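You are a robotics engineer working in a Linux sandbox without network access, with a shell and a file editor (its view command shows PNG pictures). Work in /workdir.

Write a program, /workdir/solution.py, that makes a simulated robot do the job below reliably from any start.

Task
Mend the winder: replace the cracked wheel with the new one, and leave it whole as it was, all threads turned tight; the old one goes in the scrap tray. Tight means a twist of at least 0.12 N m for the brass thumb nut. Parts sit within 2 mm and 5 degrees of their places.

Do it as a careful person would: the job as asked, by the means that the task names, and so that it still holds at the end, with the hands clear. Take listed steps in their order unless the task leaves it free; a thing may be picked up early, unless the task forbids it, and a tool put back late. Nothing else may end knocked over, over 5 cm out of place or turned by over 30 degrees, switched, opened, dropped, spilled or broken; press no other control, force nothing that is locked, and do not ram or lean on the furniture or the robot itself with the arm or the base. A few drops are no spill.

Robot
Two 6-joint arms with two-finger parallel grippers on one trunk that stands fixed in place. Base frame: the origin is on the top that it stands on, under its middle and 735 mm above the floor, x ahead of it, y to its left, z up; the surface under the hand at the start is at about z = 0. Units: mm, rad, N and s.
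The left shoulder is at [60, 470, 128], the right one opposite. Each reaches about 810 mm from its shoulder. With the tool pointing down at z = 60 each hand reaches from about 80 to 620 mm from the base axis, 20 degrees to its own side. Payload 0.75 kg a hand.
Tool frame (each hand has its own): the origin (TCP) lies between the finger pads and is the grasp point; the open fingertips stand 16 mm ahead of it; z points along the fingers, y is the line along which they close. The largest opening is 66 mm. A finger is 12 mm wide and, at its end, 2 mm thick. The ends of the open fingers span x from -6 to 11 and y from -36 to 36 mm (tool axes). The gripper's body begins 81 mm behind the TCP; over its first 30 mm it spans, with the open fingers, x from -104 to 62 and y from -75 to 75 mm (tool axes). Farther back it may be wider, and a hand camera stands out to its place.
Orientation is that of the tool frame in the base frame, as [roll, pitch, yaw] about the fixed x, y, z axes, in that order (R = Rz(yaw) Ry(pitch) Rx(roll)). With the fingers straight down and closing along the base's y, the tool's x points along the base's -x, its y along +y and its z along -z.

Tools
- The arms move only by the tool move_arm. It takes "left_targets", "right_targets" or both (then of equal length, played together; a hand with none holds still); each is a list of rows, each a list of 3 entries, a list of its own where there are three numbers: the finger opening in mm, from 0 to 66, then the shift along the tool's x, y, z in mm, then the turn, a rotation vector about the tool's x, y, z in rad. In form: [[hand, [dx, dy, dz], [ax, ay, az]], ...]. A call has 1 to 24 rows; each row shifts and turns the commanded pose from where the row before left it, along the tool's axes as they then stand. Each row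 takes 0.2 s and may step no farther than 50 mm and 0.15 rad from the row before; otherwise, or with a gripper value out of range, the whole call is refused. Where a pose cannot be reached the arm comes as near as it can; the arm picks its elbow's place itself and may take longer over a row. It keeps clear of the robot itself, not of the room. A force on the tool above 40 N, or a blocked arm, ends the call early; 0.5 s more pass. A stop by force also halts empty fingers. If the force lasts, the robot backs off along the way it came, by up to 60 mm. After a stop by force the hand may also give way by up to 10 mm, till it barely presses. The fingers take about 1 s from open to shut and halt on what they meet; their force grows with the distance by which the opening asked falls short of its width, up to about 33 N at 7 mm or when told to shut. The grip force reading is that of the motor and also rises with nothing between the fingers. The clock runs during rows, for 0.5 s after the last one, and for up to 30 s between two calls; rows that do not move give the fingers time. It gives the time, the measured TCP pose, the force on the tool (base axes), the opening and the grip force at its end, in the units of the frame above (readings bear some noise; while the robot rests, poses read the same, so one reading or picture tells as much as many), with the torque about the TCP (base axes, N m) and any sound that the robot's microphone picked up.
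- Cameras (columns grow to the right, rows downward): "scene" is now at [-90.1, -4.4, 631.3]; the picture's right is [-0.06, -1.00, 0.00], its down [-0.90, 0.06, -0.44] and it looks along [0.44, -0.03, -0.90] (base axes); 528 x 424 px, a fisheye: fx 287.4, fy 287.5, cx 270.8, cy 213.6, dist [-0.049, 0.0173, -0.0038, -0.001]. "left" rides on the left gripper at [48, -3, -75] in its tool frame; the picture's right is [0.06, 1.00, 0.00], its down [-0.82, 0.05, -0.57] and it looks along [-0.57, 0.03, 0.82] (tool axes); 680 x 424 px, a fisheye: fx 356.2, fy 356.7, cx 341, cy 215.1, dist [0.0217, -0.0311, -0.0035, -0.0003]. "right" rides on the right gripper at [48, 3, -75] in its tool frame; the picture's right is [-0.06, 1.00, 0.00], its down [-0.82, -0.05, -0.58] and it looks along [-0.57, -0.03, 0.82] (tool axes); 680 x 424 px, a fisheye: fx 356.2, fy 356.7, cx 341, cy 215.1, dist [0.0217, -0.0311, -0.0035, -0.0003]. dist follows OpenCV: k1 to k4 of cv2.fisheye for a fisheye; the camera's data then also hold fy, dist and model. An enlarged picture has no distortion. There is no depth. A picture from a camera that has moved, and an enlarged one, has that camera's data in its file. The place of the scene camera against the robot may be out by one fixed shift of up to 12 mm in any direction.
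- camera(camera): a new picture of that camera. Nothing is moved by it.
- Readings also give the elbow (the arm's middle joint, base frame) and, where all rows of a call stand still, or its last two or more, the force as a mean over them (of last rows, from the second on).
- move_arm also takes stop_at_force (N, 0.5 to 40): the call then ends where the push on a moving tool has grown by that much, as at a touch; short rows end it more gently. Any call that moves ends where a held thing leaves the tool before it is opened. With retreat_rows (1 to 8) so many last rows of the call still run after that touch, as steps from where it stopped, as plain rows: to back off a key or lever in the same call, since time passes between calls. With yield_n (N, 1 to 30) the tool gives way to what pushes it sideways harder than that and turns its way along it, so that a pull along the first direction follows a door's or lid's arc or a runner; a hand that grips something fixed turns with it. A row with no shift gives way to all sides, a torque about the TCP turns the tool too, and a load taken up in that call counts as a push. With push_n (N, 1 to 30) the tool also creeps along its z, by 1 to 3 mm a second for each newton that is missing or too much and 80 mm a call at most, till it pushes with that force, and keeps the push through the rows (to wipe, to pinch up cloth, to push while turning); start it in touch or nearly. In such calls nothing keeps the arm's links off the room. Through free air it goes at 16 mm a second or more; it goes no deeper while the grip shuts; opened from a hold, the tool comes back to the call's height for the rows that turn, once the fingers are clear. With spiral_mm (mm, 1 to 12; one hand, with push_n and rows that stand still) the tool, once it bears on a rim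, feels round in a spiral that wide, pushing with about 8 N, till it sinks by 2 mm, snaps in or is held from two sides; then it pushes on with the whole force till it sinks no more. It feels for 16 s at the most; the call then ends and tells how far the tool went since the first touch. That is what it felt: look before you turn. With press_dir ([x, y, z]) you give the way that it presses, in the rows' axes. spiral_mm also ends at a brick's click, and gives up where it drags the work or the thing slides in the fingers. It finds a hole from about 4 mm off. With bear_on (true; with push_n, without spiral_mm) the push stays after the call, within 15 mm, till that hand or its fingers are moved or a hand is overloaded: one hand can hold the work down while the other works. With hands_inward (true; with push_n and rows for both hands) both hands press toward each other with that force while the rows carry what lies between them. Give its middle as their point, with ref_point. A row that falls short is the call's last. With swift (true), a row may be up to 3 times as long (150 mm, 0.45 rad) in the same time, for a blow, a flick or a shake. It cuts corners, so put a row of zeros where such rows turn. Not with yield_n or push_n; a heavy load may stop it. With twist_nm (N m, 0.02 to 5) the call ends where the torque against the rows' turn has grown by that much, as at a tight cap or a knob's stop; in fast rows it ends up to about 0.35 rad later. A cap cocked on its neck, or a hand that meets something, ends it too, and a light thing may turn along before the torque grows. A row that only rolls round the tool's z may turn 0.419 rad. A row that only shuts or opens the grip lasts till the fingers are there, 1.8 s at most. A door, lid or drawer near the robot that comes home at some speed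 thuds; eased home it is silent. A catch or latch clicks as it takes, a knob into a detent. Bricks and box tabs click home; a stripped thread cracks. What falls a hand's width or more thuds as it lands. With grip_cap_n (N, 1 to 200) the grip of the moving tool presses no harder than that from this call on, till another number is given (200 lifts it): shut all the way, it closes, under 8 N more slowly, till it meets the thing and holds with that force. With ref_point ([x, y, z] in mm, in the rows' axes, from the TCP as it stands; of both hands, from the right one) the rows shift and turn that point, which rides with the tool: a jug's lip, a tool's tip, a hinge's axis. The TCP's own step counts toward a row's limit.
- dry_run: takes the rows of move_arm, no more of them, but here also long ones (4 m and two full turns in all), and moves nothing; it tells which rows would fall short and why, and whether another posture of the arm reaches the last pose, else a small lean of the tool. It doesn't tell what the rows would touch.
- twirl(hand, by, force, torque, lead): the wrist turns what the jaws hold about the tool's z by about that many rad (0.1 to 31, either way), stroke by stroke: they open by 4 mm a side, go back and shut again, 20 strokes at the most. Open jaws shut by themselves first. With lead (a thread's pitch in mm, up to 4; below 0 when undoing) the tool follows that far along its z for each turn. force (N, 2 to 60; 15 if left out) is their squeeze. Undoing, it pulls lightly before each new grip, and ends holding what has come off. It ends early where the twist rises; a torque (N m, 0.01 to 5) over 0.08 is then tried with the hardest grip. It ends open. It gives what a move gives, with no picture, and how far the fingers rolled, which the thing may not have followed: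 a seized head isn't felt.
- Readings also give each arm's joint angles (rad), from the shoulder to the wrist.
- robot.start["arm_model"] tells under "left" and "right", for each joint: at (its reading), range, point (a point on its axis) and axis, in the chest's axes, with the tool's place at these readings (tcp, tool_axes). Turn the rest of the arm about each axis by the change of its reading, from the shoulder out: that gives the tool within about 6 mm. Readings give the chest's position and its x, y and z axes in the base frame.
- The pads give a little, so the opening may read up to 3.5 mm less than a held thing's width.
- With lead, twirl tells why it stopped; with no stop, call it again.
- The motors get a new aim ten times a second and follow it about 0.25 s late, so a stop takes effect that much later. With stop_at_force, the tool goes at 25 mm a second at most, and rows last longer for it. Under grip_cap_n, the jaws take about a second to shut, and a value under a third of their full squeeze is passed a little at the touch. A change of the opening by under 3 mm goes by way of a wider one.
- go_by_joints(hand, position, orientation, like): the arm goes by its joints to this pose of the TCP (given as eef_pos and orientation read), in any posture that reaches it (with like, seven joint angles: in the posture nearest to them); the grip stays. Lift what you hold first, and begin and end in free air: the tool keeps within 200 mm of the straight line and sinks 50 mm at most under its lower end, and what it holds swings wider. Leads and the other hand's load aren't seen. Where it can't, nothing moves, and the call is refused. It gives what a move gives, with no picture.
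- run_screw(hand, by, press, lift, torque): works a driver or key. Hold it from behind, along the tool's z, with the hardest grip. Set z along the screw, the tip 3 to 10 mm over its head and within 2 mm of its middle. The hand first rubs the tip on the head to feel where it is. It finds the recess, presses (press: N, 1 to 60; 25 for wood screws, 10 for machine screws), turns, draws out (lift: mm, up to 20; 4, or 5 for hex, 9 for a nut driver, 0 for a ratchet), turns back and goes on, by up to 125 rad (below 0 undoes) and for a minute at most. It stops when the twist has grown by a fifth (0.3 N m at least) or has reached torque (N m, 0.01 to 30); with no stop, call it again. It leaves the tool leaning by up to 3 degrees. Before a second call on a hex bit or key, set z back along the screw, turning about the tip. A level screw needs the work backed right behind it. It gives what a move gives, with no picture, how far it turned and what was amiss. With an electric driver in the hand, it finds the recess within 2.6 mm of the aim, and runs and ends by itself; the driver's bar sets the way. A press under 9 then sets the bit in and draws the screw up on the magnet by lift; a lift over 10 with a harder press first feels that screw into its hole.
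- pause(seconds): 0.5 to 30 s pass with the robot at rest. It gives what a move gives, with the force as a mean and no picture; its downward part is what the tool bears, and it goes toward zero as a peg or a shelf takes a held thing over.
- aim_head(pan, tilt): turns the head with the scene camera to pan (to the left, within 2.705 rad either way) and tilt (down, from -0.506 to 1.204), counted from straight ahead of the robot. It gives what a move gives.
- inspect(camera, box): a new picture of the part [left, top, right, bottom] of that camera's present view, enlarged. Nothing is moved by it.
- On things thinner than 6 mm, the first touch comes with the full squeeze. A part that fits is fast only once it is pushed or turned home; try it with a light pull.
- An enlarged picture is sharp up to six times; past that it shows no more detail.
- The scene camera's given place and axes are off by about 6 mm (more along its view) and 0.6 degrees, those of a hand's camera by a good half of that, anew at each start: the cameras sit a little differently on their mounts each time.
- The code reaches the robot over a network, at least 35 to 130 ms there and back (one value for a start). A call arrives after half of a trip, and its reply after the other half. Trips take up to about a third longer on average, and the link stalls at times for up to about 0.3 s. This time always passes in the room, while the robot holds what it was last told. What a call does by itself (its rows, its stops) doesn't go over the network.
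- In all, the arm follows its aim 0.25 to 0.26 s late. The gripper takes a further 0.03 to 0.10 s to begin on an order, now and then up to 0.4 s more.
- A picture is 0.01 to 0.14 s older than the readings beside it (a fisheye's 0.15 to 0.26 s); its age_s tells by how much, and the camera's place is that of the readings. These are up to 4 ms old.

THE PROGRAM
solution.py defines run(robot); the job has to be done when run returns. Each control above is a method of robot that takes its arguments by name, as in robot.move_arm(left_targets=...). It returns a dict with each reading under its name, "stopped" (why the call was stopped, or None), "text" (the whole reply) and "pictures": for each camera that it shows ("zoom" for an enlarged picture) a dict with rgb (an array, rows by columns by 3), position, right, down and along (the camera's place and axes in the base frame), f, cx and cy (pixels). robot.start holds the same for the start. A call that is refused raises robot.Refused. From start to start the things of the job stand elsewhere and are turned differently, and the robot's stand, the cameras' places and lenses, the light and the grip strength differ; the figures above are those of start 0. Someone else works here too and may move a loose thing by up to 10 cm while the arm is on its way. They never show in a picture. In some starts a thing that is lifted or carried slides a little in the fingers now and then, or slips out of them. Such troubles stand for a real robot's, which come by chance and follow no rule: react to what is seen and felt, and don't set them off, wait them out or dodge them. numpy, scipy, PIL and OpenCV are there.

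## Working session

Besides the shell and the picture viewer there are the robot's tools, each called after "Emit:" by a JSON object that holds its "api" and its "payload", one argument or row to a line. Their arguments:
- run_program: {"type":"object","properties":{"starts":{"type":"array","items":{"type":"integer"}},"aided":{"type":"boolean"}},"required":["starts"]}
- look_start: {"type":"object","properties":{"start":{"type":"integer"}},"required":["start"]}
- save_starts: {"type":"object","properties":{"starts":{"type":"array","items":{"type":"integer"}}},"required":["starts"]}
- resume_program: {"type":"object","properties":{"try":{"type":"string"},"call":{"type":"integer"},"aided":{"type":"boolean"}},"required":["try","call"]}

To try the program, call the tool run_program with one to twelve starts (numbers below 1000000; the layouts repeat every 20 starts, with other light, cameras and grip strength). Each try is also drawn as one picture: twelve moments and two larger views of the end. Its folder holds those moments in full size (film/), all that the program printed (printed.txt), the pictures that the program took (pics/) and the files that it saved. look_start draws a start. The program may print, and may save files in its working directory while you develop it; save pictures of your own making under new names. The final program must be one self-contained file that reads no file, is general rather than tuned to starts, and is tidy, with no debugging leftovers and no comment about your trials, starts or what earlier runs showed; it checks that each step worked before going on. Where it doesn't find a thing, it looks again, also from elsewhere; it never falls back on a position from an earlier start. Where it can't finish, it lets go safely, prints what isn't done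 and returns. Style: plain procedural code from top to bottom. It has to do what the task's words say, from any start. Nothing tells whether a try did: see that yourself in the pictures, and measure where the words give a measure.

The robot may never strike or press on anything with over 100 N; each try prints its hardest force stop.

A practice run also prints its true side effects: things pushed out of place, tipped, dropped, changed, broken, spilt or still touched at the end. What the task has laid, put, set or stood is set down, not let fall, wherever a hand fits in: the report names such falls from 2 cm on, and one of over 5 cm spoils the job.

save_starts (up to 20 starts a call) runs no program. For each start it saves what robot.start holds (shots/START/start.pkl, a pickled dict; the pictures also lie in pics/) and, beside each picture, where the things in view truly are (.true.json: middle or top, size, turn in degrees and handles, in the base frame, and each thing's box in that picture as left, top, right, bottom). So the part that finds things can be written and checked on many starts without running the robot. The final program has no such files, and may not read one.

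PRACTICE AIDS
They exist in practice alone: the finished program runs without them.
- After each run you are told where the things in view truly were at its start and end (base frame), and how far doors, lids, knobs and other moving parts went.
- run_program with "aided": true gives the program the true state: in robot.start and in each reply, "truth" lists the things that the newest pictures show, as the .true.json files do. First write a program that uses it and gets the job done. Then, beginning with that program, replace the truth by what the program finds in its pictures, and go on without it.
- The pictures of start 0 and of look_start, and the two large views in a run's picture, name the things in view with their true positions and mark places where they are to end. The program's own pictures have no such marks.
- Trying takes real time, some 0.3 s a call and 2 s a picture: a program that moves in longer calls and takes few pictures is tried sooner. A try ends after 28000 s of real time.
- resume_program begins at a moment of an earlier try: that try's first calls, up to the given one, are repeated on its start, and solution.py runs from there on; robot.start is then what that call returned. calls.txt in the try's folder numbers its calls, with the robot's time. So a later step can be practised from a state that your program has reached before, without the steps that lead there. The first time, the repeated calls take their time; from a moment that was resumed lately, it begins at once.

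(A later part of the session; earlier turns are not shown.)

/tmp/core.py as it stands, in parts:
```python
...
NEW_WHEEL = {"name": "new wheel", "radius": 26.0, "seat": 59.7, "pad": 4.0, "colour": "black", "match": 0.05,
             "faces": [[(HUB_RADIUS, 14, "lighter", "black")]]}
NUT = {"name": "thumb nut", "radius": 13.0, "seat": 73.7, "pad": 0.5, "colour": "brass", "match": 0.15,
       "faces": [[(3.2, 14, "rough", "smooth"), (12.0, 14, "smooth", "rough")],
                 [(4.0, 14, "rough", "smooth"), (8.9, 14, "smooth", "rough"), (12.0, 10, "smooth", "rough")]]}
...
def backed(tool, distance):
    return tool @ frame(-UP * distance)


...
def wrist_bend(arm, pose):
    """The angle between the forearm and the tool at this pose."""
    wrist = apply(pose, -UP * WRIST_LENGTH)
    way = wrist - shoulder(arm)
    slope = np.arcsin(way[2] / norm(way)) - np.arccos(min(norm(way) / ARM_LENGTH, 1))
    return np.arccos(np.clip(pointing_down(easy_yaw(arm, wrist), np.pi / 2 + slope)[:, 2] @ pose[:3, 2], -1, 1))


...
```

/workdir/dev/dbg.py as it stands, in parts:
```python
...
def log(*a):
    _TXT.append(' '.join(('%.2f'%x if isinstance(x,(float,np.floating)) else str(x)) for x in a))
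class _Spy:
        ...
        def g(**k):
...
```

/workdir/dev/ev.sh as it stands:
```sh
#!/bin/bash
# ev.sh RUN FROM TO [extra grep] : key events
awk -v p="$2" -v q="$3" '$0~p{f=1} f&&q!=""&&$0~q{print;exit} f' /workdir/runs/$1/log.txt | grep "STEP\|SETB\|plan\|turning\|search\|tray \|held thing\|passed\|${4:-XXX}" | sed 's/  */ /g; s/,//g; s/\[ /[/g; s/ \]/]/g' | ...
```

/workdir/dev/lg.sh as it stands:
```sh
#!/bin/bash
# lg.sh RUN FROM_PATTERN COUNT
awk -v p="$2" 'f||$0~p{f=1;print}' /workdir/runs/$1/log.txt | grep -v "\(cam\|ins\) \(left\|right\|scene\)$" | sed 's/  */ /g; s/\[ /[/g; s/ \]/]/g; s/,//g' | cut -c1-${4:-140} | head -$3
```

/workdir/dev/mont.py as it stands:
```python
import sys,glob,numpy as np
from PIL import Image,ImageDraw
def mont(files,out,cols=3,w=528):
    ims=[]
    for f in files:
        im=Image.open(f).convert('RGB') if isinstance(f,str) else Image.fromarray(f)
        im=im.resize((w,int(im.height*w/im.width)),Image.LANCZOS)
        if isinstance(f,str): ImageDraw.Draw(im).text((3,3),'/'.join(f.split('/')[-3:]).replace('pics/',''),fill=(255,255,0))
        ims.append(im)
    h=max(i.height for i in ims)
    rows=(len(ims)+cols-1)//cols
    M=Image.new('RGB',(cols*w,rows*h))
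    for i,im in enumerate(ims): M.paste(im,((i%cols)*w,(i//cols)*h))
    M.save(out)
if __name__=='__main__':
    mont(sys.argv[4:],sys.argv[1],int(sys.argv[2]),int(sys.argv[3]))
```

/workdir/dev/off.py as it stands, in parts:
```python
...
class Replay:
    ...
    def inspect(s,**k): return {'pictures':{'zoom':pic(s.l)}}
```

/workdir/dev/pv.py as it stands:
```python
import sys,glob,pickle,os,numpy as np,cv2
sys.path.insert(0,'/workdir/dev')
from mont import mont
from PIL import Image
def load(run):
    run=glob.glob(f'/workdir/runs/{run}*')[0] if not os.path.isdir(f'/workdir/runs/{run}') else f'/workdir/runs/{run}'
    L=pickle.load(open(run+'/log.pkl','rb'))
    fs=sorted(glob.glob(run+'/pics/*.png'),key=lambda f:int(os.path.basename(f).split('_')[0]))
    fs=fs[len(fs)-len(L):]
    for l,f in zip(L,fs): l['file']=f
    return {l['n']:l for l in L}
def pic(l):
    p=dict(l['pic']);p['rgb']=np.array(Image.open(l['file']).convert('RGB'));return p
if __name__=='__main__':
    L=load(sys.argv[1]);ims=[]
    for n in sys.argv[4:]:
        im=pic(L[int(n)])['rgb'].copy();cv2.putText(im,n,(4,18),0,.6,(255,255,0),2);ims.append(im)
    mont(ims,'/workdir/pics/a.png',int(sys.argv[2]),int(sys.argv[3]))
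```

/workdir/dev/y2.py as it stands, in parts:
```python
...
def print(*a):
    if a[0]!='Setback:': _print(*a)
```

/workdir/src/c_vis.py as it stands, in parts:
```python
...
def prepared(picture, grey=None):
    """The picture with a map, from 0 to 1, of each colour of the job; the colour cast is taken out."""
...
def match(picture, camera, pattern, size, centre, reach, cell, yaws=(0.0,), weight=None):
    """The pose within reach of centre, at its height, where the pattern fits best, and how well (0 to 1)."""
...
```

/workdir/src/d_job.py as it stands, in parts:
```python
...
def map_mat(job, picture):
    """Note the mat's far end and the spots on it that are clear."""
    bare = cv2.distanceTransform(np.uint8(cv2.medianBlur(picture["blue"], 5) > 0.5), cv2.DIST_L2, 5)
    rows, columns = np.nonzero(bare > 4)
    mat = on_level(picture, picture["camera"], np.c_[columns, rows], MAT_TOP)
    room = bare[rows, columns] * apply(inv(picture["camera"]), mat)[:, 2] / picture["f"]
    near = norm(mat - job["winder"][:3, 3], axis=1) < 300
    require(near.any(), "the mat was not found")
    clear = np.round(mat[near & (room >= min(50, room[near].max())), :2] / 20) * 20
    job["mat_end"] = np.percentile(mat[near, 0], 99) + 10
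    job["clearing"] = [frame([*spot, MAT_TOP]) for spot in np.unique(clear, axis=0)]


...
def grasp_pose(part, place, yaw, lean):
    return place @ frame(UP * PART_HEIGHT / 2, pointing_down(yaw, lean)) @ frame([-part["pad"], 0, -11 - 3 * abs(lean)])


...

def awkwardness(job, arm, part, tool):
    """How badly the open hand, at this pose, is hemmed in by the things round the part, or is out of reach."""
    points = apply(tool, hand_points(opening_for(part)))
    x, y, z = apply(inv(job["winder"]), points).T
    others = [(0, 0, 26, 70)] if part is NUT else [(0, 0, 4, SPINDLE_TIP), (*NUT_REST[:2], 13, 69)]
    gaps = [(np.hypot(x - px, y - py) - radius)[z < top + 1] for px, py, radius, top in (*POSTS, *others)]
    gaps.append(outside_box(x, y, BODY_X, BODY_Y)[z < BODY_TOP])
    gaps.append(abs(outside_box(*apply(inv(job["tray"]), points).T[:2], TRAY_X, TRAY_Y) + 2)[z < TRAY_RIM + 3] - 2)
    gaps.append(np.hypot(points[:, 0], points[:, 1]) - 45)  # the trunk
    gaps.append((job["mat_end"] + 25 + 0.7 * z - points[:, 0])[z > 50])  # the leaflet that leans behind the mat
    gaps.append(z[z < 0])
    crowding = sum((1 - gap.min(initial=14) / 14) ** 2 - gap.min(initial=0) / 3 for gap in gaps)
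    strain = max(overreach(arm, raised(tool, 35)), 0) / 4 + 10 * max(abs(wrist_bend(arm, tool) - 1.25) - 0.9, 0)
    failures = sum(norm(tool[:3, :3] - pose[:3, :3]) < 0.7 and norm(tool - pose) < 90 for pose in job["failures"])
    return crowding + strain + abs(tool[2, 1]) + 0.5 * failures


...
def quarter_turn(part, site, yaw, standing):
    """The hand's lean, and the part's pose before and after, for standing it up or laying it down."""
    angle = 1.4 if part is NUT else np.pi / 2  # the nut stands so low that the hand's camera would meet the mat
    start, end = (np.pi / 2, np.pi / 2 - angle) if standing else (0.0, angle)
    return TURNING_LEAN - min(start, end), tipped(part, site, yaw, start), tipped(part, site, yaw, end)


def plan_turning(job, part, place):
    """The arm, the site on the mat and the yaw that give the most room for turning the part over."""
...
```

Emit:
{"api": "run_program", "payload": {
  "starts": [35,31,20,22,23,24,26,38],
  "aided": true
}}

```text
start 35: the program ran to its end; ended at 312 s after 260 calls; force stops 3, the hardest at 46 N; side effects: none; picture: runs/019_start35/film.png
truly, at the start (base frame, mm): bench winder middle [191.0, 75.0, 51.0], turned -98.0 degrees; new wheel middle [366.0, 104.0, 13.0], turned 97.0 degrees; brass thumb nut middle [184.0, 81.0, 81.0], turned -98.0 degrees; cracked wheel middle [184.0, 81.0, 66.0], turned -98.0 degrees; scrap top [253.0, -108.0, 10.0], turned -92.0 degrees; scrap tray middle [253.0, -108.0, 18.0], turned -92.0 degrees; winder leaflet middle [530.0, 64.0, 133.0], turned -89.0 degrees; winder project board middle [255.0, 68.0, 3.0], turned -92.0 degrees
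truly, at the end (base frame, mm): bench winder middle [198.0, 78.0, 51.0], turned -102.0 degrees; new wheel middle [366.0, 104.0, 13.0], turned 97.0 degrees; brass thumb nut middle [90.0, 150.0, 7.0], turned 1.0 degrees; cracked wheel middle [190.0, 84.0, 66.0], turned -102.0 degrees; scrap top [253.0, -108.0, 10.0], turned -92.0 degrees; scrap tray middle [253.0, -108.0, 18.0], turned -92.0 degrees; winder project board middle [256.0, 67.0, 3.0], turned -92.0 degrees; winder leaflet middle [530.0, 64.0, 133.0], turned -89.0 degrees
Not done: put_nut_aside

start 31: the program ran to its end; ended at 808 s after 657 calls; force stops 0; side effects: none; picture: runs/019_start31/film.png
truly, at the start (base frame, mm): bench winder middle [274.0, 69.0, 51.0], turned -108.0 degrees; new wheel middle [353.0, 243.0, 13.0], turned 169.0 degrees; brass thumb nut middle [268.0, 76.0, 81.0], turned -108.0 degrees; cracked wheel middle [268.0, 76.0, 66.0], turned -108.0 degrees; scrap top [317.0, -108.0, 10.0], turned -89.0 degrees; scrap tray middle [317.0, -108.0, 18.0], turned -89.0 degrees; winder project board middle [308.0, 67.0, 3.0], turned -89.0 degrees; winder leaflet middle [589.0, 82.0, 133.0], turned -93.0 degrees
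truly, at the end (base frame, mm): bench winder middle [274.0, 69.0, 51.0], turned -107.0 degrees; new wheel middle [268.0, 76.0, 66.0], turned 8.0 degrees; brass thumb nut middle [268.0, 76.0, 87.0], turned 104.0 degrees; cracked wheel middle [302.0, -96.0, 17.0], turned -68.0 degrees; scrap top [317.0, -107.0, 10.0], turned -89.0 degrees; scrap tray middle [317.0, -107.0, 18.0], turned -89.0 degrees; winder project board middle [308.0, 67.0, 3.0], turned -89.0 degrees; winder leaflet middle [589.0, 82.0, 133.0], turned -93.0 degrees
NOTE 218 heard thud

start 20: the program ran to its end; ended at 841 s after 661 calls; force stops 0; side effects: sw wheel worn was dropped, not set down; picture: runs/019_start20/film.png
truly, at the start (base frame, mm): bench winder middle [283.0, 26.0, 51.0], turned -97.0 degrees; new wheel middle [173.0, 24.0, 13.0], turned 79.0 degrees; brass thumb nut middle [275.0, 32.0, 81.0], turned -97.0 degrees; cracked wheel middle [275.0, 32.0, 66.0], turned -97.0 degrees; scrap top [333.0, 209.0, 10.0], turned -169.0 degrees; scrap tray middle [333.0, 209.0, 18.0], turned -169.0 degrees; winder project board middle [251.0, 50.0, 3.0], turned -91.0 degrees; winder leaflet middle [528.0, 82.0, 133.0], turned -87.0 degrees
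truly, at the end (base frame, mm): bench winder middle [293.0, 27.0, 51.0], turned -90.0 degrees; new wheel middle [285.0, 32.0, 66.0], turned 27.0 degrees; brass thumb nut middle [285.0, 32.0, 87.0], turned -15.0 degrees; cracked wheel middle [334.0, 196.0, 17.0], turned -50.0 degrees; scrap top [333.0, 209.0, 10.0], turned -169.0 degrees; scrap tray middle [333.0, 209.0, 18.0], turned -169.0 degrees; winder leaflet middle [528.0, 82.0, 133.0], turned -87.0 degrees; winder project board middle [251.0, 50.0, 3.0], turned -91.0 degrees
NOTE 189 heard thud

start 22: the program ran to its end; ended at 976 s after 812 calls; force stops 0; side effects: sw wheel worn was dropped, not set down; picture: runs/019_start22/film.png
truly, at the start (base frame, mm): bench winder middle [218.0, -11.0, 51.0], turned -118.0 degrees; new wheel middle [195.0, 179.0, 13.0], turned -36.0 degrees; brass thumb nut middle [214.0, -3.0, 81.0], turned -118.0 degrees; cracked wheel middle [214.0, -3.0, 66.0], turned -118.0 degrees; scrap top [240.0, -197.0, 10.0], turned -97.0 degrees; scrap tray middle [240.0, -197.0, 18.0], turned -97.0 degrees; winder project board middle [255.0, -23.0, 3.0], turned -97.0 degrees; winder leaflet middle [543.0, -78.0, 133.0], turned -90.0 degrees
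truly, at the end (base frame, mm): bench winder middle [215.0, -12.0, 51.0], turned -115.0 degrees; new wheel middle [210.0, -4.0, 66.0], turned 91.0 degrees; brass thumb nut middle [188.0, 147.0, 13.0], turned 133.0 degrees; cracked wheel middle [237.0, -182.0, 17.0], turned -81.0 degrees; scrap top [240.0, -198.0, 10.0], turned -97.0 degrees; scrap tray middle [240.0, -198.0, 18.0], turned -97.0 degrees; winder leaflet middle [543.0, -78.0, 133.0], turned -90.0 degrees; winder project board middle [255.0, -23.0, 3.0], turned -97.0 degrees
NOTE 203 heard thud
Not done: put_nut_on

start 23: the program ran to its end; ended at 261 s after 226 calls; force stops 0; side effects: none; picture: runs/019_start23/film.png
truly, at the start (base frame, mm): bench winder middle [186.0, 9.0, 51.0], turned -71.0 degrees; new wheel middle [171.0, 191.0, 13.0], turned 50.0 degrees; brass thumb nut middle [177.0, 11.0, 81.0], turned -71.0 degrees; cracked wheel middle [177.0, 11.0, 66.0], turned -71.0 degrees; scrap top [209.0, -172.0, 10.0], turned -90.0 degrees; winder leaflet middle [474.0, -80.0, 133.0], turned -86.0 degrees; scrap tray middle [209.0, -172.0, 18.0], turned -90.0 degrees; winder project board middle [205.0, 3.0, 3.0], turned -90.0 degrees
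truly, at the end (base frame, mm): bench winder middle [186.0, 9.0, 51.0], turned -71.0 degrees; new wheel middle [171.0, 191.0, 13.0], turned 50.0 degrees; brass thumb nut middle [125.0, 66.0, 62.0], turned 109.0 degrees; cracked wheel middle [177.0, 11.0, 66.0], turned -71.0 degrees; scrap top [209.0, -172.0, 10.0], turned -90.0 degrees; winder leaflet middle [474.0, -80.0, 133.0], turned -86.0 degrees; scrap tray middle [209.0, -172.0, 18.0], turned -90.0 degrees; winder project board middle [205.0, 3.0, 3.0], turned -90.0 degrees
Not done: put_nut_aside

start 24: the program ran to its end; ended at 1007 s after 816 calls; force stops 0; side effects: sw wheel worn was dropped, not set down; picture: runs/019_start24/film.png
truly, at the start (base frame, mm): bench winder middle [303.0, 17.0, 51.0], turned -56.0 degrees; new wheel middle [361.0, 215.0, 13.0], turned -109.0 degrees; brass thumb nut middle [294.0, 16.0, 81.0], turned -56.0 degrees; cracked wheel middle [294.0, 16.0, 66.0], turned -56.0 degrees; scrap top [302.0, -182.0, 10.0], turned -91.0 degrees; scrap tray middle [302.0, -182.0, 18.0], turned -91.0 degrees; winder project board middle [299.0, -7.0, 3.0], turned -91.0 degrees; winder leaflet middle [559.0, 7.0, 133.0], turned -89.0 degrees
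truly, at the end (base frame, mm): bench winder middle [311.0, 25.0, 51.0], turned -64.0 degrees; new wheel middle [301.0, 26.0, 66.0], turned -168.0 degrees; brass thumb nut middle [278.0, 115.0, 19.0], turned 178.0 degrees; cracked wheel middle [299.0, -160.0, 27.0], turned -40.0 degrees; scrap top [302.0, -182.0, 10.0], turned -91.0 degrees; scrap tray middle [302.0, -182.0, 18.0], turned -91.0 degrees; winder project board middle [299.0, -7.0, 3.0], turned -91.0 degrees; winder leaflet middle [559.0, 7.0, 133.0], turned -89.0 degrees
NOTE 219 heard thud
Not done: put_nut_on

start 26: the program ran to its end; ended at 534 s after 435 calls; force stops 0; side effects: none; picture: runs/019_start26/film.png
truly, at the start (base frame, mm): bench winder middle [285.0, -11.0, 51.0], turned -65.0 degrees; new wheel middle [303.0, 169.0, 13.0], turned 129.0 degrees; brass thumb nut middle [276.0, -10.0, 81.0], turned -65.0 degrees; cracked wheel middle [276.0, -10.0, 66.0], turned -65.0 degrees; scrap top [270.0, -217.0, 10.0], turned -84.0 degrees; scrap tray middle [270.0, -217.0, 18.0], turned -84.0 degrees; winder project board middle [247.0, -43.0, 3.0], turned -84.0 degrees; winder leaflet middle [534.0, -98.0, 133.0], turned -88.0 degrees
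truly, at the end (base frame, mm): bench winder middle [283.0, -8.0, 51.0], turned -65.0 degrees; new wheel middle [271.0, 138.0, 13.0], turned -86.0 degrees; brass thumb nut middle [231.0, 39.0, 62.0], turned -87.0 degrees; cracked wheel middle [273.0, -217.0, 17.0], turned 84.0 degrees; scrap top [270.0, -218.0, 10.0], turned -84.0 degrees; scrap tray middle [270.0, -218.0, 18.0], turned -84.0 degrees; winder leaflet middle [534.0, -98.0, 133.0], turned -88.0 degrees; winder project board middle [247.0, -43.0, 3.0], turned -84.0 degrees
Not done: fit_new_wheel

start 38: the program ran to its end; ended at 362 s after 288 calls; force stops 0; side effects: none; picture: runs/019_start38/film.png
truly, at the start (base frame, mm): bench winder middle [211.0, -48.0, 51.0], turned -75.0 degrees; new wheel middle [168.0, 180.0, 13.0], turned -147.0 degrees; brass thumb nut middle [202.0, -45.0, 81.0], turned -75.0 degrees; cracked wheel middle [202.0, -45.0, 66.0], turned -75.0 degrees; scrap top [264.0, -206.0, 10.0], turned -88.0 degrees; scrap tray middle [264.0, -206.0, 18.0], turned -88.0 degrees; winder leaflet middle [530.0, -64.0, 133.0], turned -93.0 degrees; winder project board middle [252.0, -31.0, 3.0], turned -88.0 degrees
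truly, at the end (base frame, mm): bench winder middle [208.0, -50.0, 51.0], turned -73.0 degrees; new wheel middle [168.0, 180.0, 13.0], turned -147.0 degrees; brass thumb nut middle [176.0, -3.0, 65.0], turned -111.0 degrees; cracked wheel middle [199.0, -47.0, 66.0], turned -73.0 degrees; scrap top [264.0, -206.0, 10.0], turned -88.0 degrees; scrap tray middle [264.0, -206.0, 18.0], turned -88.0 degrees; winder leaflet middle [530.0, -64.0, 133.0], turned -93.0 degrees; winder project board middle [252.0, -31.0, 3.0], turned -88.0 degrees
Not done: put_nut_aside
```

```bash
cd /workdir; python dev/drops.py 019 | cut -c1-220
```

```text
019_start20 [nut] 
   #125 thu [-51, -17, 62] t0: [old] 
   #191 cra [-170, 38, 17] t0: [new] 
   #221 new [14, -127, 13] t180: TURN 
   #363 new [30, -17, 76] t40: [nut] 
   #453 thu [-46, -42, 62] t172: TURN 
   #607 thu [115, -42, 13] t0:
019_start22 [nut] 
   #131 thu [-60, -12, 62] t0: [old] 
   #205 cra [150, 100, 17] t0: [new] 
   #234 new [-145, -80, 13] t180: TURN 
   #357 new [-63, 2, 74] t31: winder not was; [nut] 
   #489 thu [-55, -44, 61] t172: EDGE fingers missed nut; 
   #512 thu [-77, -95, 13] t180: TURN 
   #594 thu [-140, -85, 13] t180: TURN 
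   #634 thu [-137, -89, 13] t180: TURN nut not seen in fingers; TURN nut not seen in fingers;
019_start23 [nut] 
   #138 thu [-69, -31, 62] t180: TURN there no room to turn nut over; TURN there no room to turn nut over; TURN there no room to turn nut over; TURN there no room to turn nut over; TURN there no room to turn nut over; TU
019_start24 [nut] 
   #137 thu [-48, -68, 19] t90: EDGE fingers met something; EDGE 
   #221 thu [0, -103, 13] t0: 
   #248 thu [-3, -104, 13] t0: [old] 
   #330 cra [166, -84, 27] t27: [new] 
   #362 new [-17, 23, 71] t24: 
   #393 new [14, 30, 81] t90: EDGE TURN [nut] 
   #601 thu [-48, -39, 62] t180: TURN 
   #752 thu [-90, 18, 19] t90: nut not expected;x5
019_start26 [nut] 
   #152 thu [-19, -3, 80] t2: 
   #181 thu [-15, -97, 13] t0: [old] 
   #254 cra [84, -42, 62] t5: 
   #283 cra [138, -60, 28] t140: [new] 
   #353 new [-132, 59, 13] t180: TURN there no room to turn new over; TURN there no room to turn new over; TURN there no room to turn new over; TURN there no room to turn new over; TURN there no room to turn new over; TU
019_start31 [nut] 
   #123 thu [-53, -16, 62] t0: [old] 
   #192 cra [155, 83, 17] t0: [new] 
   #220 new [-118, 20, 13] t0: 
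   #245 new [-116, 15, 13] t180: TURN [nut] 
   #424 thu [57, -133, 7] t180: 
   #478 thu [33, -69, 13] t180: TURN
019_start35 [nut] 
   #119 thu [-53, -83, 10] t22: EDGE fingers met something; EDGE fingers missed nut; stopped in row 1 (left hand): forc; stopped in row 2 (left hand): forc; stopped in row 1 (left hand): forc; 
   #256 thu [-43, -113, 7] t0:
019_start38 [nut] 
   #149 thu [-49, -9, 65] t34: nut not expected;x6
```

```bash
cd /workdir && dev/lg.sh 019_start35 DROPPED 200 125 | grep -v "1r g\|aim_head\|survey\|CHECK" | head -75
```

```text
DROPPED thumb nut
SETBACK test drop
 #120 125.80 6r g32 [2.7 -0.9 -25.1] L [166.3 134.6 142.3] F [-0.9 -0.8 -3.7] Tz -0.03 w 31.90 0.00 
 #121 127.00 3r g32 [0.8 -4.8 -19.5] L [167.8 130.6 161.0] F [-1.0 0.0 -3.3] Tz -0.04 w 31.90 0.00 
 #122 129.60 10r g66 [-124.6 172.6 -82.2] L [330.6 275.8 229.4] F [-4.9 1.7 -2.9] Tz 0.08 w 65.80 0.00 
search thumb nut 0.38 [132. 154. 6.]
plan 0.45 left 0.00 133.17
 #127 137.30 16r g40 [132. -224.2 121.4] L [99.4 151.0 129.9] F [1.3 3.2 -0.7] Tz -0.07 w 39.80 0.00 
 #128 138.50 3r g40 [1.1 -4.6 13.8] L [95.5 145.9 118.3] F [0.7 -0.4 1.5] Tz -0.04 w 39.80 0.00 
hover [0.84 0.97 0.42] [-51.54 -81.08 2.96] [-20.34 1.65]
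fallen 3.02 [2.08 -1.54 -1.93 1.32 0.84]
see fallen False [-52.47 -86.56 18.42] 75.38 75.38
edge
 #133 141.90 6r g36 [-8.6 3.1 37.7] L [98.0 141.5 79.6] F [-0.7 -0.4 1.4] Tz -0.05 w 35.80 0.10 
fallen 3.54 [0.13 -0.44 -1.98 -0.16 -0.83]
see fallen True [-51.82 -84.11 10.3] 9.34 19.74
 #137 148.90 9r g36 [1.2 11.7 25.9] L [100.4 131.1 31.3] F [-18.1 10.1 29.6] Tz -0.07 w 32.50 0.20 
SETBACK the fingers have met something
 #138 151.10 8r g36 [-5.4 -1.6 -34.4] L [111.6 141.2 39.0] F [-5.9 0.0 -2.6] Tz -0.16 w 35.00 0.00 
 #139 153.50 9r g36 [-17.5 -27.3 -120.7] L [107.8 131.1 160.9] F [1.0 0.2 -4.0] Tz -0.02 w 35.80 0.10 
 #140 156.60 13r g66 [7.2 249.5 -87.] L [327.0 277.0 230.3] F [-3.9 2.3 -1.7] Tz -0.05 w 65.80 0.00 
 #143 cam scene bench(198 78 51 -102 0) brass(109 146 10 6 21) cracked(190 84 66 -102 0)
search thumb nut 0.38 [132. 154. 6.]
plan 0.44 left 0.00 115.98
 #145 163.90 16r g40 [98.1 -236.8 119.] L [99.2 152.7 126.9] F [0.1 5.5 -1.4] Tz 0.01 w 39.80 0.10 
 #146 165.10 3r g40 [-1.8 -5.9 10.9] L [95.9 142.3 121.4] F [0.7 -1.2 2.0] Tz 0.05 w 39.80 0.10 
hover [0.81 0.98 0.45] [-41.28 -91.49 2.88] [-20.23 0.97]
fallen 3.13 [2.72 -2.11 -1.81 1.4 0.85]
see fallen False [-41.24 -96.17 18.21] 79.93 79.93
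edge
 #151 168.70 7r g36 [-5.6 8.4 41.1] L [98.6 141.7 79.4] F [1.0 -1.2 2.3] Tz -0.06 w 35.80 0.00 
fallen 3.19 [-0.79 0.56 -1.71 1.3 0.99]
see fallen False [-41.62 -97.06 18.67] 74.70 74.70
 #154 171.70 4r g36 [-1.7 1.4 22.1] L [99.7 140.7 57.7] F [-0.2 -0.6 2.2] Tz -0.08 w 35.80 0.20 
 #155 173.70 7r g36 [-1.7 2.1 22.4] L [100.4 141.9 34.8] F [-1.1 1.2 0.8] Tz 0.09 w 35.80 0.00 
SETBACK the fingers missed the thumb nut
 #158 178.10 8r g36 [0.2 -6.3 -34.] L [99.9 143.0 59.5] F [-0.1 -0.9 -3.0] Tz -0.04 w 35.80 0.10 
 #159 180.30 8r g36 [6.5 -11.2 -101.7] L [98.0 141.1 161.0] F [0.7 -0.5 -3.0] Tz -0.10 w 35.80 0.00 
 #160 183.20 12r g66 [-148.6 218.3 -86.7] L [325.6 275.1 229.0] F [-4.4 2.3 -4.3] Tz 0.09 w 65.80 0.00 
 #163 cam scene brass(105 137 7 10 0)
search thumb nut 0.34 [130. 142. 6.]
plan 0.44 left 0.00 115.31
 #165 190.80 16r g40 [87. -244.9 122.5] L [97.3 140.4 127.7] F [-0.5 5.3 -1.7] Tz -0.07 w 39.80 0.10 
 #166 191.90 3r g40 [-1.4 -5.9 9.6] L [92.7 131.5 120.2] F [0.0 -3.4 0.8] Tz 0.02 w 39.80 0.00 
hover [0.81 1. 0.44] [-31.49 -95.75 0.19] [0.36 -0.75]
 #169 194.20 7r g40 [0.1 14.5 55.5] L [99.5 136.6 67.2] F [1.1 -0.9 2.3] Tz -0.06 w 39.80 0.10 
see thu [0.93 1. 0.44] [-31.46 -95.76 0.13] [0.12 -0.41]
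 #172 196.20 6r g40 [1.1 -1.9 28.1] L [97.5 135.0 37.9] F [0.0 -0.5 2.3] Tz -0.09 w 39.80 0.10 
see thu [0.93 0.99 0.38] [-31.62 -95.79 0.29] [0.05 -0.07]
 #175 198.30 6r g40 [-1.6 5.3 16.1] L [97.9 135.7 24.8] F [-2.0 1.7 12.4] Tz 0.11 w 39.80 0.10 
 #177 200.00 2r g40 [-0.1 1.1 3.9] L [97.8 135.6 24.6] F [-3.7 11.4 25.1] Tz 0.27 w 39.80 0.30 
 #178 200.90 2r g40 [1.3 2.6 4.8] L [97.8 135.6 24.5] F [-5.5 11.2 37.9] Tz 0.22 w 39.80 0.00 
SETBACK stopped in row 1 (left hand): the force on the tool passed its limit at 43 N (the readings are from after the stop); 
 #180 204.10 8r g40 [-3.2 -5.7 -33.5] L [96.7 135.2 52.1] F [-0.2 -0.4 -3.0] Tz 0.08 w 39.80 0.00 
 #181 206.30 8r g40 [-0.3 -11.2 -109.3] L [95.0 134.9 160.7] F [0.3 -0.1 -2.9] Tz -0.05 w 39.80 0.00 
 #182 209.20 12r g66 [-75.5 255.8 -83.7] L [328.2 275.4 226.6] F [-4.6 2.9 -2.3] Tz -0.03 w 65.80 0.00 
search thumb nut 0.34 [130. 142. 6.]
plan 0.47 left 0.00 52.29
 #187 217.40 19r g40 [-37.6 -233.7 119.9] L [93.2 140.3 130.2] F [-1.2 4.6 -1.9] Tz 0.06 w 39.80 0.00 
 #188 218.60 3r g40 [-3.6 1.6 13.8] L [92.5 130.5 120.6] F [-0.1 0.1 2.8] Tz 0.08 w 39.80 0.10 
hover [0.82 1. 0.44] [-31.11 -95.26 0.21] [-0.76 -0.76]
 #191 221.30 9r g40 [12.5 1.6 53.3] L [96.7 135.1 66.8] F [-0.5 -1.1 2.8] Tz 0.10 w 39.80 0.10 
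see thu [0.93 0.99 0.44] [-31.42 -95.43 -0.04] [-0.13 -0.16]
 #194 223.30 6r g40 [2.4 -0.7 27.5] L [97.7 134.0 40.7] F [-1.5 -1.7 2.9] Tz 0.06 w 39.80 0.10 
see thu [0.96 0.99 0.38] [-30.77 -95.47 0.38] [-0.11 -0.01]
 #197 225.40 6r g40 [1.9 -1.2 19.2] L [98.6 135.6 24.5] F [-0.7 2.7 14.4] Tz -0.07 w 38.90 0.00 
 #201 228.80 2r g40 [0.4 -1.6 4.] L [98.1 136.3 24.6] F [-1.4 4.9 7.6] Tz 0.07 w 40.90 0.10 row 2 (left hand): the force on t
SETBACK stopped in row 2 (left hand): the force on the tool passed its limit at 40 N (the readings are from after the stop); 
 #202 230.80 7r g40 [-3.2 1.5 -31.7] L [97.6 137.6 49.6] F [0.0 -0.4 -3.5] Tz -0.04 w 40.30 0.00 
 #203 232.90 8r g40 [-12.5 2.3 -111.6] L [94.9 137.8 161.3] F [0.3 0.2 -2.7] Tz -0.08 w 40.30 0.00 
 #204 238.50 24r g66 [127.8 164.6 -80.5] L [320.7 270.6 223.3] F [-3.6 1.7 -2.3] Tz -0.06 w 66.10 0.10 
 #205 239.70 3r g66 [-4.9 8. -2.5] L [328.5 274.2 224.5] F [-4.8 3.6 -2.6] Tz -0.04 w 66.10 0.10 
search thumb nut 0.34 [130. 142. 6.]
plan 0.47 left 0.00 52.29
 #210 248.00 19r g40 [-35.6 -235.4 113.9] L [94.8 140.6 132.0] F [-0.4 4.8 -2.1] Tz 0.05 w 40.00 0.00 
```

```bash
cd /workdir && dev/ev.sh 019_start22 "#489" "" "hover\|fallen\|edge\|^see\|^held" 120 | head -70; grep -h -m1 "^turning" runs/019_start{20,23,26,24,31}/log.txt
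```

```text
SETBACK test drop
CHECKPOINT 489 STEP put_nut_on
search thumb nut 0.45 [180. 56. 58.]
plan 0.52 left 0.00 104.72
hover [0.78 0.8 0.77] [-53.09 -41.01 49.4] [-7.12 6.83]
fallen 2.85 [2.31 1.64 -1.94 1.54 1.66]
see fallen False [-54.42 -45.11 66.26] 88.28 88.28
edge
fallen 3.03 [-1.2 -0.56 -1.88 -1.57 0.47]
see fallen False [-53.4 -45.96 66.14] 89.85 89.85
SETBACK the fingers missed the thumb nut
SETBACK test drop
CHECKPOINT 513 STEP put_nut_on
search thumb nut 0.26 [146. 100. 6.]
plan 0.56 left 0.00 85.41
hover [0.79 0.64 0.69] [-75.95 -95.6 5.73] [0.71 0.79]
see thu! [0.82 0.71 0.72] [-76.51 -95.01 6.06] [0.41 0.27]
turning 0.23 left [180. 160. 6.] 183.56 240
plan 0.54 left 0.00 85.42
hover [0.78 0.65 0.72] [-76.5 -95.99 6.61] [0.83 0.53]
see thu [0.81 0.71 0.69] [-77.24 -95.27 3.02] [-0.04 -2.67]
see thu! [0.9 0.6 0.77] [-76.54 -94.61 6.3] [0.45 0.33]
see thu! [0.86 0.6 0.84] [-77.07 -94.88 6.03] [0.38 -0.12]
held [0.88 0.53 0.87] [-0.63 0.39 17.63] [0.12 0.1] at [-76.65 -95.05 14.71]
held [0.84 0.55 0.86] [-0.58 0.39 17.49] [0.1 0.19] at [-143.9 -89.13 44.72]
held [0.83 0.59 0.85] [-0.65 0.38 17.74] [0.11 0.17] at [-146.05 -90.61 31.07]
hover [0.81 0.64 0.78] [-144.64 -91.14 7.85] [1.38 -0.44]
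see thu! [0.8 0.65 0.78] [-144.82 -91.13 7.49] [0.7 -0.53]
see thu! [0.83 0.62 0.76] [-144.83 -90.57 7.34] [0.52 -0.38]
see thu [0.87 0.75 0.75] [-145.18 -89.66 3.98] [-5.22 0.76]
held [0.94 0.55 0.8] [-1.39 0.36 17.19] [27.14 -1.22] at [-146.37 -92.68 14.14]
held [0.87 0.54 0.8] [-1.42 0.43 17.03] [27. -1.48] at [-144.84 -90.12 27.58]
 #594 720.10 16r g16 [22. -9.6 -14.6] L [186.8 160.3 44.1] F [-1.6 3.6 0.2] Tz 0.04 w 15.50 0.00 row 8 (left hand): the 
SETBACK stopped in row 8 (left hand): the held thing left the tool; the commanded pose is now the measured one
CHECKPOINT 595 STEP put_nut_on
search thumb nut 0.24 [184. 154. 6.]
plan 0.53 left 0.00 111.02
hover [0.78 0.66 0.75] [-139.9 -84.64 6.63] [0.09 0.69]
see thu! [0.78 0.7 0.75] [-140.05 -84.5 6.62] [0.28 0.24]
turning 0.30 left [240. 140. 6.] 173.98 180
plan 0.51 left 0.00 110.69
hover [0.77 0.65 0.75] [-140.04 -84.89 6.54] [0.09 0.37]
see thu! [0.79 0.69 0.75] [-139.94 -84.55 6.6] [0.06 0.12]
see thu! [0.8 0.59 0.77] [-140.08 -84. 6.52] [0.16 0.16]
see thu! [0.83 0.53 0.85] [-140.02 -83.78 6.4] [0.24 0.16]
held [0.85 0.57 0.89] [0.6 0.25 18.73] [-0.19 0.49] at [-142.13 -85.21 15.31]
 #634 767.40 4r g16 [-0.5 0.9 -14.9] L [189.1 148.0 47.1] F [0.4 0.2 1.0] Tz -0.03 w 15.50 0.00 row 2 (left hand): the h
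SETBACK stopped in row 2 (left hand): the held thing left the tool; the commanded pose is now the measured one
CHECKPOINT 635 STEP put_nut_on
search thumb nut 0.27 [178. 152. 6.]
plan 0.56 left 0.00 81.29
hover [0.78 0.68 0.7] [-137.49 -88.73 6.66] [0.69 0.52]
see thu! [0.82 0.7 0.7] [-137.29 -87.96 6.14] [0.56 0.19]
turning 0.21 left [240. 160. 6.] 192.72 200
plan 0.56 left 0.00 81.29
hover [0.79 0.66 0.75] [-137.04 -88.74 6.46] [0.9 0.52]
see thu [0.82 0.74 0.7] [-137.59 -88.3 2.5] [0.1 -1.79]
see thu! [0.9 0.36 0.78] [-137.58 -87.74 5.95] [0.37 0.28]
see thu! [0.86 0.56 0.83] [-137.61 -87.66 6.5] [0.29 -0.05]
held [0.86 0.62 0.84] [1.35 0.29 18.07] [-0.01 0.32] at [-139.24 -88.71 16.22]
held [0.88 0.57 0.85] [1.35 0.41 18.11] [0.04 0.23] at [-171.42 -36.65 39.61]
held [0.88 0.57 0.87] [1.41 0.25 18.16] [-0.03 0.33] at [-170.56 -34.11 33.17]
hover [0.81 0.61 0.79] [-170.77 -36.09 7.02] [1.42 -0.35]
see thu! [0.82 0.65 0.77] [-170.91 -35.63 7.48] [0.69 -0.39]
see thu! [0.83 0.65 0.77] [-170.89 -35.64 7.62] [0.48 -0.39]
see thu! [0.85 0.73 0.77] [-170.82 -35.44 7.07] [0.63 -0.51]
held [0.87 0.72 0.8] [-3.09 0.32 18.23] [31.62 -0.24] at [-171.75 -38.44 15.21]
held [0.87 0.79 0.83] [-3.06 0.29 18.19] [31.61 -0.15] at [-172.07 -35.7 25.93]
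held [0.05 0.]
held [0.05 0.]
turning 0.37 right [ 240. -140.    6.] -28.61 720
turning 19.81 left [260. 180.   6.] 180.05 50
turning 10.02 right [ 220. -120.    6.] -43.54 370
turning 0.14 left [260. 180.   6.] 213.96 200
turning 0.20 left [240. 240.   6.] 216.99 160
```

```bash
cd /workdir && dev/ev.sh 019_start24 "#752" "" "hover\|fallen\|edge\|^see\|^held\| cam [lr]" 120 | head -10;  dev/ev.sh 019_start38 "#149" "" "hover\|fallen\|edge\|^see\|^held\| cam [lr]" 120 | head -34
```

```text
SETBACK test drop
CHECKPOINT 752 STEP put_nut_on
search thumb nut 0.21 [298. 124. 6.]
plan 0.70 left 0.15 118.12
 #762 cam left
hover [0.48 0.41 0.47]
 #764 cam left
fallen 1.14 [-3.86 -11.28 -1.95 -1.21 1.44]
SETBACK the thumb nut is not where it was expected
CHECKPOINT 764 STEP put_nut_on
SETBACK test drop
CHECKPOINT 149 STEP put_nut_aside
search thumb nut 0.00 [182. 12. 58.]
search thumb nut 0.07 [186. -10. 58.]
search thumb nut 0.04 [198. -12. 58.]
 #165 cam left
 #168 cam left
search thumb nut 0.26 [148. -28. 6.]
plan 2.42 left 0.15 195.74
 #173 cam left
hover [0. 0.]
 #174 cam left
fallen -0.88 [34.97 -32.01 22.47 1.43 -1.4]
SETBACK the thumb nut is not where it was expected
CHECKPOINT 174 STEP put_nut_aside
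search thumb nut 0.00 [174. 10. 58.]
search thumb nut 0.06 [186. -10. 58.]
search thumb nut 0.04 [198. -14. 58.]
 #190 cam left
search thumb nut 0.27 [146. -28. 6.]
plan 2.64 left 0.15 195.52
 #195 cam left
hover [0. 0.]
 #196 cam left
fallen -0.88 [34.95 -33.24 21.24 1.45 -1.52]
SETBACK the thumb nut is not where it was expected
CHECKPOINT 196 STEP put_nut_aside
search thumb nut 0.00 [190. -18. 58.]
search thumb nut 0.04 [186. -10. 58.]
search thumb nut 0.03 [198. -14. 58.]
 #212 cam left
search thumb nut 0.27 [146. -28. 6.]
plan 3.13 left 0.15 195.52
 #217 cam left
```

```bash
cd /workdir && cat > /tmp/t23.py <<'E'
import sys,re;sys.path.insert(0,'dev')
from off import *
def nth(run,pat,after=0):
    n=0
    for line in open('runs/'+run+'/log.txt'):
        m=re.match(r'\s+#(\d+) cam',line)
        if m: n=int(m[1])
        if n>after and re.match(pat,line): return n
S=[('019_start22',nth('019_start22','hover',489)),('019_start22',nth('019_start22','hover',489)+1),('019_start22',nth('019_start22',r'held \[0.05',634)),('019_start24',762),('019_start24',763),('019_start38',190)]
L=load('019_start38');S+=[('019_start38',min(n for n in L if n>149 and L[n]['zoom']))]
ims=[]
for r,n in S:
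    p=prepared(pic(load(r)[n]));print(r,n,p['grey']);ims.append(p['rgb'])
    if r=='019_start38': ims.append(np.uint8(255*np.dstack([p['brown'],p['brass'],p['blue']])))
ims=[cv2.copyMakeBorder(i,0,max(i.shape[1]-i.shape[0],0),0,0,0) for i in ims]
ims[-2:]=[i[200:600,200:600] for i in ims[-2:]]
mont(ims,'/workdir/pics/a.png',3,430)
E
python /tmp/t23.py
```

```text
019_start22 498 [0.08 0.14]
019_start22 499 [0.11 0.15]
019_start22 713 [0.08 0.13]
019_start24 762 [0.07 0.08]
019_start24 763 [0.09 0.15]
019_start38 190 [0.07 0.09]
019_start38 156 [0.05 0.09]
```

View /workdir/pics/a.png

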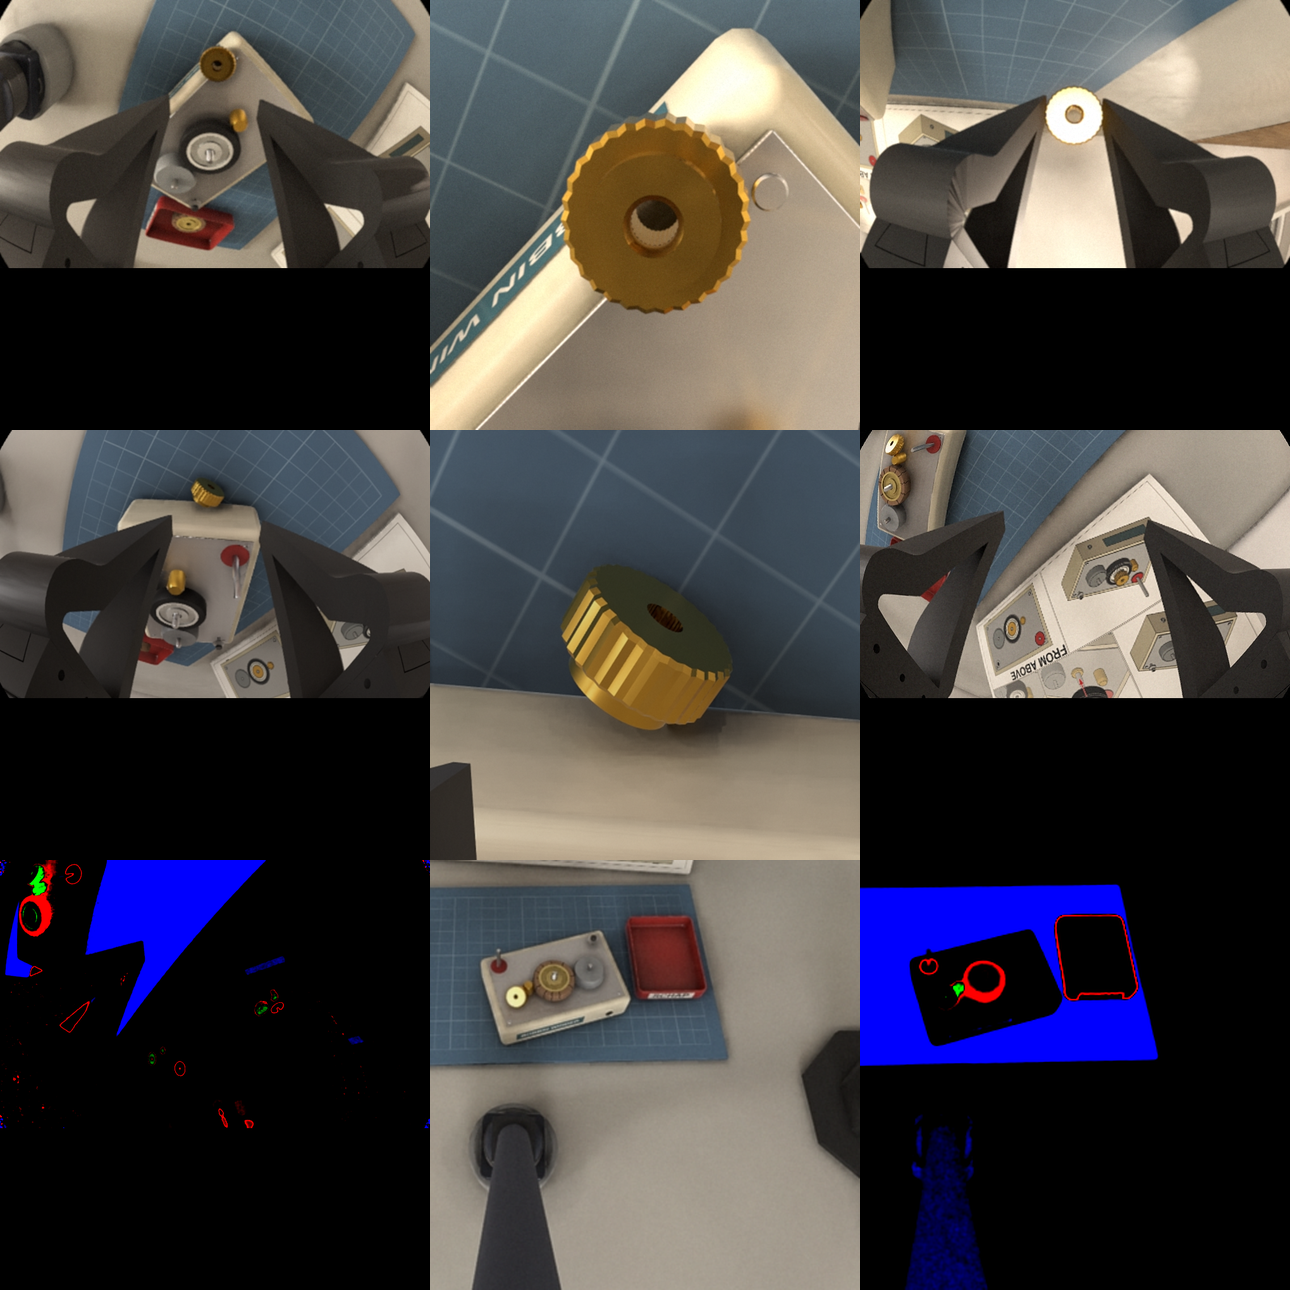

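```bash
cd /workdir && cat >> dev/off.py <<'E'
def state(r,n):
    k=lambda x:int(x.split('state')[-1][:-4])
    return pickle.load(open(max((x for x in glob.glob(f'/workdir/runs/{r}/state*.pkl') if k(x)<=n),key=k),'rb'))
E
cat > /tmp/t24.py <<'E'
import sys,re,inspect;sys.path.insert(0,'dev')
from off import *
src=inspect.getsource(core.awkwardness).replace('def awkwardness','def terms').replace('    return crowding','    return np.array([g.min(initial=99) for g in gaps]).round(),round(strain,1),round(wrist_bend(arm,tool),2)\n    return crowding')
exec(src)
for r,part in(('019_start23',NUT),('019_start26',NEW_WHEEL)):
    job=state(r,9999);job['failures']=[];print(job['mat_end'],[s[:2,3].tolist() for s in job['clearing']])
    core.require=lambda *a:None
    arm,site,yaw=plan_turning(job,part,job['clearing'][0]);print(arm['side'],site[:2,3],np.degrees(yaw))
    for way, standing in ((yaw, False), (yaw - np.pi, True)):
        lean, *poses = quarter_turn(part, site, way, standing)
        for pose in poses:
            for d in (0,70): print(standing,d,*terms(job, arm, part, backed(grasp_pose(part, pose, way, lean), d)))
E
python /tmp/t24.py; grep -h "^see thu\|^held\|^hover" runs/01[5-9]*/log.txt | grep -o "^[a-z !]*\[[0-9. ]*\]" | sed 's/.*\[//; s/\]//' | awk 'NF==3{print int($2*10)/10, int($3*10)/10}' | sort | uniq -c | awk '{printf "%s/%s:%s ",$2,$3,$1}'
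```

```text
345.1221120651685 [[260.0, 160.0], [260.0, 180.0], [280.0, 140.0], [280.0, 160.0], [280.0, 180.0]]
left [260. 180.] 180.08275337718206
False 0 [ 99.  99.  99.  87.  99.  99.  64.  99.  99. -14.  99.] 0.0 1.41
False 70 [ 99.  99.  99.  99.  99.  99.  99.  99.  99. -14.  99.] 0.0 1.63
False 0 [52. 99. 99. 18. 99. 65. 12. 99. 99. 99. 99.] 0.0 0.9
False 70 [99. 99. 99. 66. 99. 99. 99. 99. 79. 99. 99.] 0.0 1.09
True 0 [99. 99. 99. 92. 99. 99. 68. 99. 99. 14. 99.] 0.0 1.6
True 70 [99. 99. 99. 99. 99. 99. 99. 99. 99. -2. 99.] 0.0 1.81
True 0 [52. 99. 99. 18. 99. 66. 15. 99. 95. 99. 99.] 0.0 0.78
True 70 [99. 99. 99. 66. 99. 99. 99. 99. 71. 99. 99.] 0.0 1.0
390.9755354315857 [[140.0, -20.0], [140.0, -0.0], [140.0, 20.0], [140.0, 40.0], [140.0, 60.0], [140.0, 80.0], [140.0, 100.0], [140.0, 120.0], [140.0, 140.0], [160.0, -140.0], [160.0, -120.0], [160.0, -100.0], [160.0, -80.0], [160.0, -60.0], [160.0, -40.0], [160.0, -20.0], [160.0, -0.0], [160.0, 20.0], [160.0, 80.0], [160.0, 100.0], [160.0, 120.0], [160.0, 140.0], [180.0, -140.0], [180.0, -120.0], [180.0, -100.0], [180.0, -80.0], [180.0, -60.0], [180.0, -40.0], [180.0, 100.0], [180.0, 120.0], [180.0, 140.0], [200.0, -120.0], [200.0, -100.0], [200.0, -80.0], [200.0, 100.0], [200.0, 120.0], [220.0, -120.0]]
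right [ 220. -120.] -43.54012196599392
False 0 [47. 32. 47. 99. 92. 38. 32.  9. 24. 34. 99. 99.] 0.0 1.33
False 70 [93. 56. 71. 99. 99. 76. 98. 99. 99. -6. 99. 99.] 0.0 1.54
False 0 [99. 42. 58. 99. 65. 90. 99.  1. -0. 99. 97. 99.] 0.0 1.24
False 70 [99. 67. 83. 99. 96. 99. 99. 99. 99. 99. 61. 99.] 0.0 1.4
True 0 [47. 41. 57. 99. 99. 45. 32. 10. 27. 59. 99. 99.] 0.0 1.65
True 70 [84. 66. 82. 99. 99. 80. 61. 99. 99.  2. 99. 99.] 0.0 1.84
True 0 [99. 32. 47. 99. 69. 86. 99. -2.  3. 99. 58. 99.] 0.0 0.98
True 70 [99. 57. 71. 99. 94. 99. 99. 99. 99. 99. 63. 99.] 0.0 1.18
0.1/0.2:1 0.3/0.3:8 0.3/0.7:1 0.4/0.3:36 0.4/0.4:1 0.4/0.8:2 0.5/0.5:2 0.5/0.7:1 0.5/0.8:14 0.5/0.9:14 0.6/0.6:2 0.6/0.7:34 0.6/0.8:26 0.6/0.9:15 0.7/0.3:2 0.7/0.6:1 0.7/0.7:18 0.7/0.8:39 0.7/0.9:6 0.8/0.3:5 0.8/0.4:3 0.8/0.7:3 0.8/0.8:3 0.9/0.2:3 0.9/0.3:100 0.9/0.4:511 0.9/0.5:53 1/0.3:24 1/0.4:262 1/0.5:12 
```

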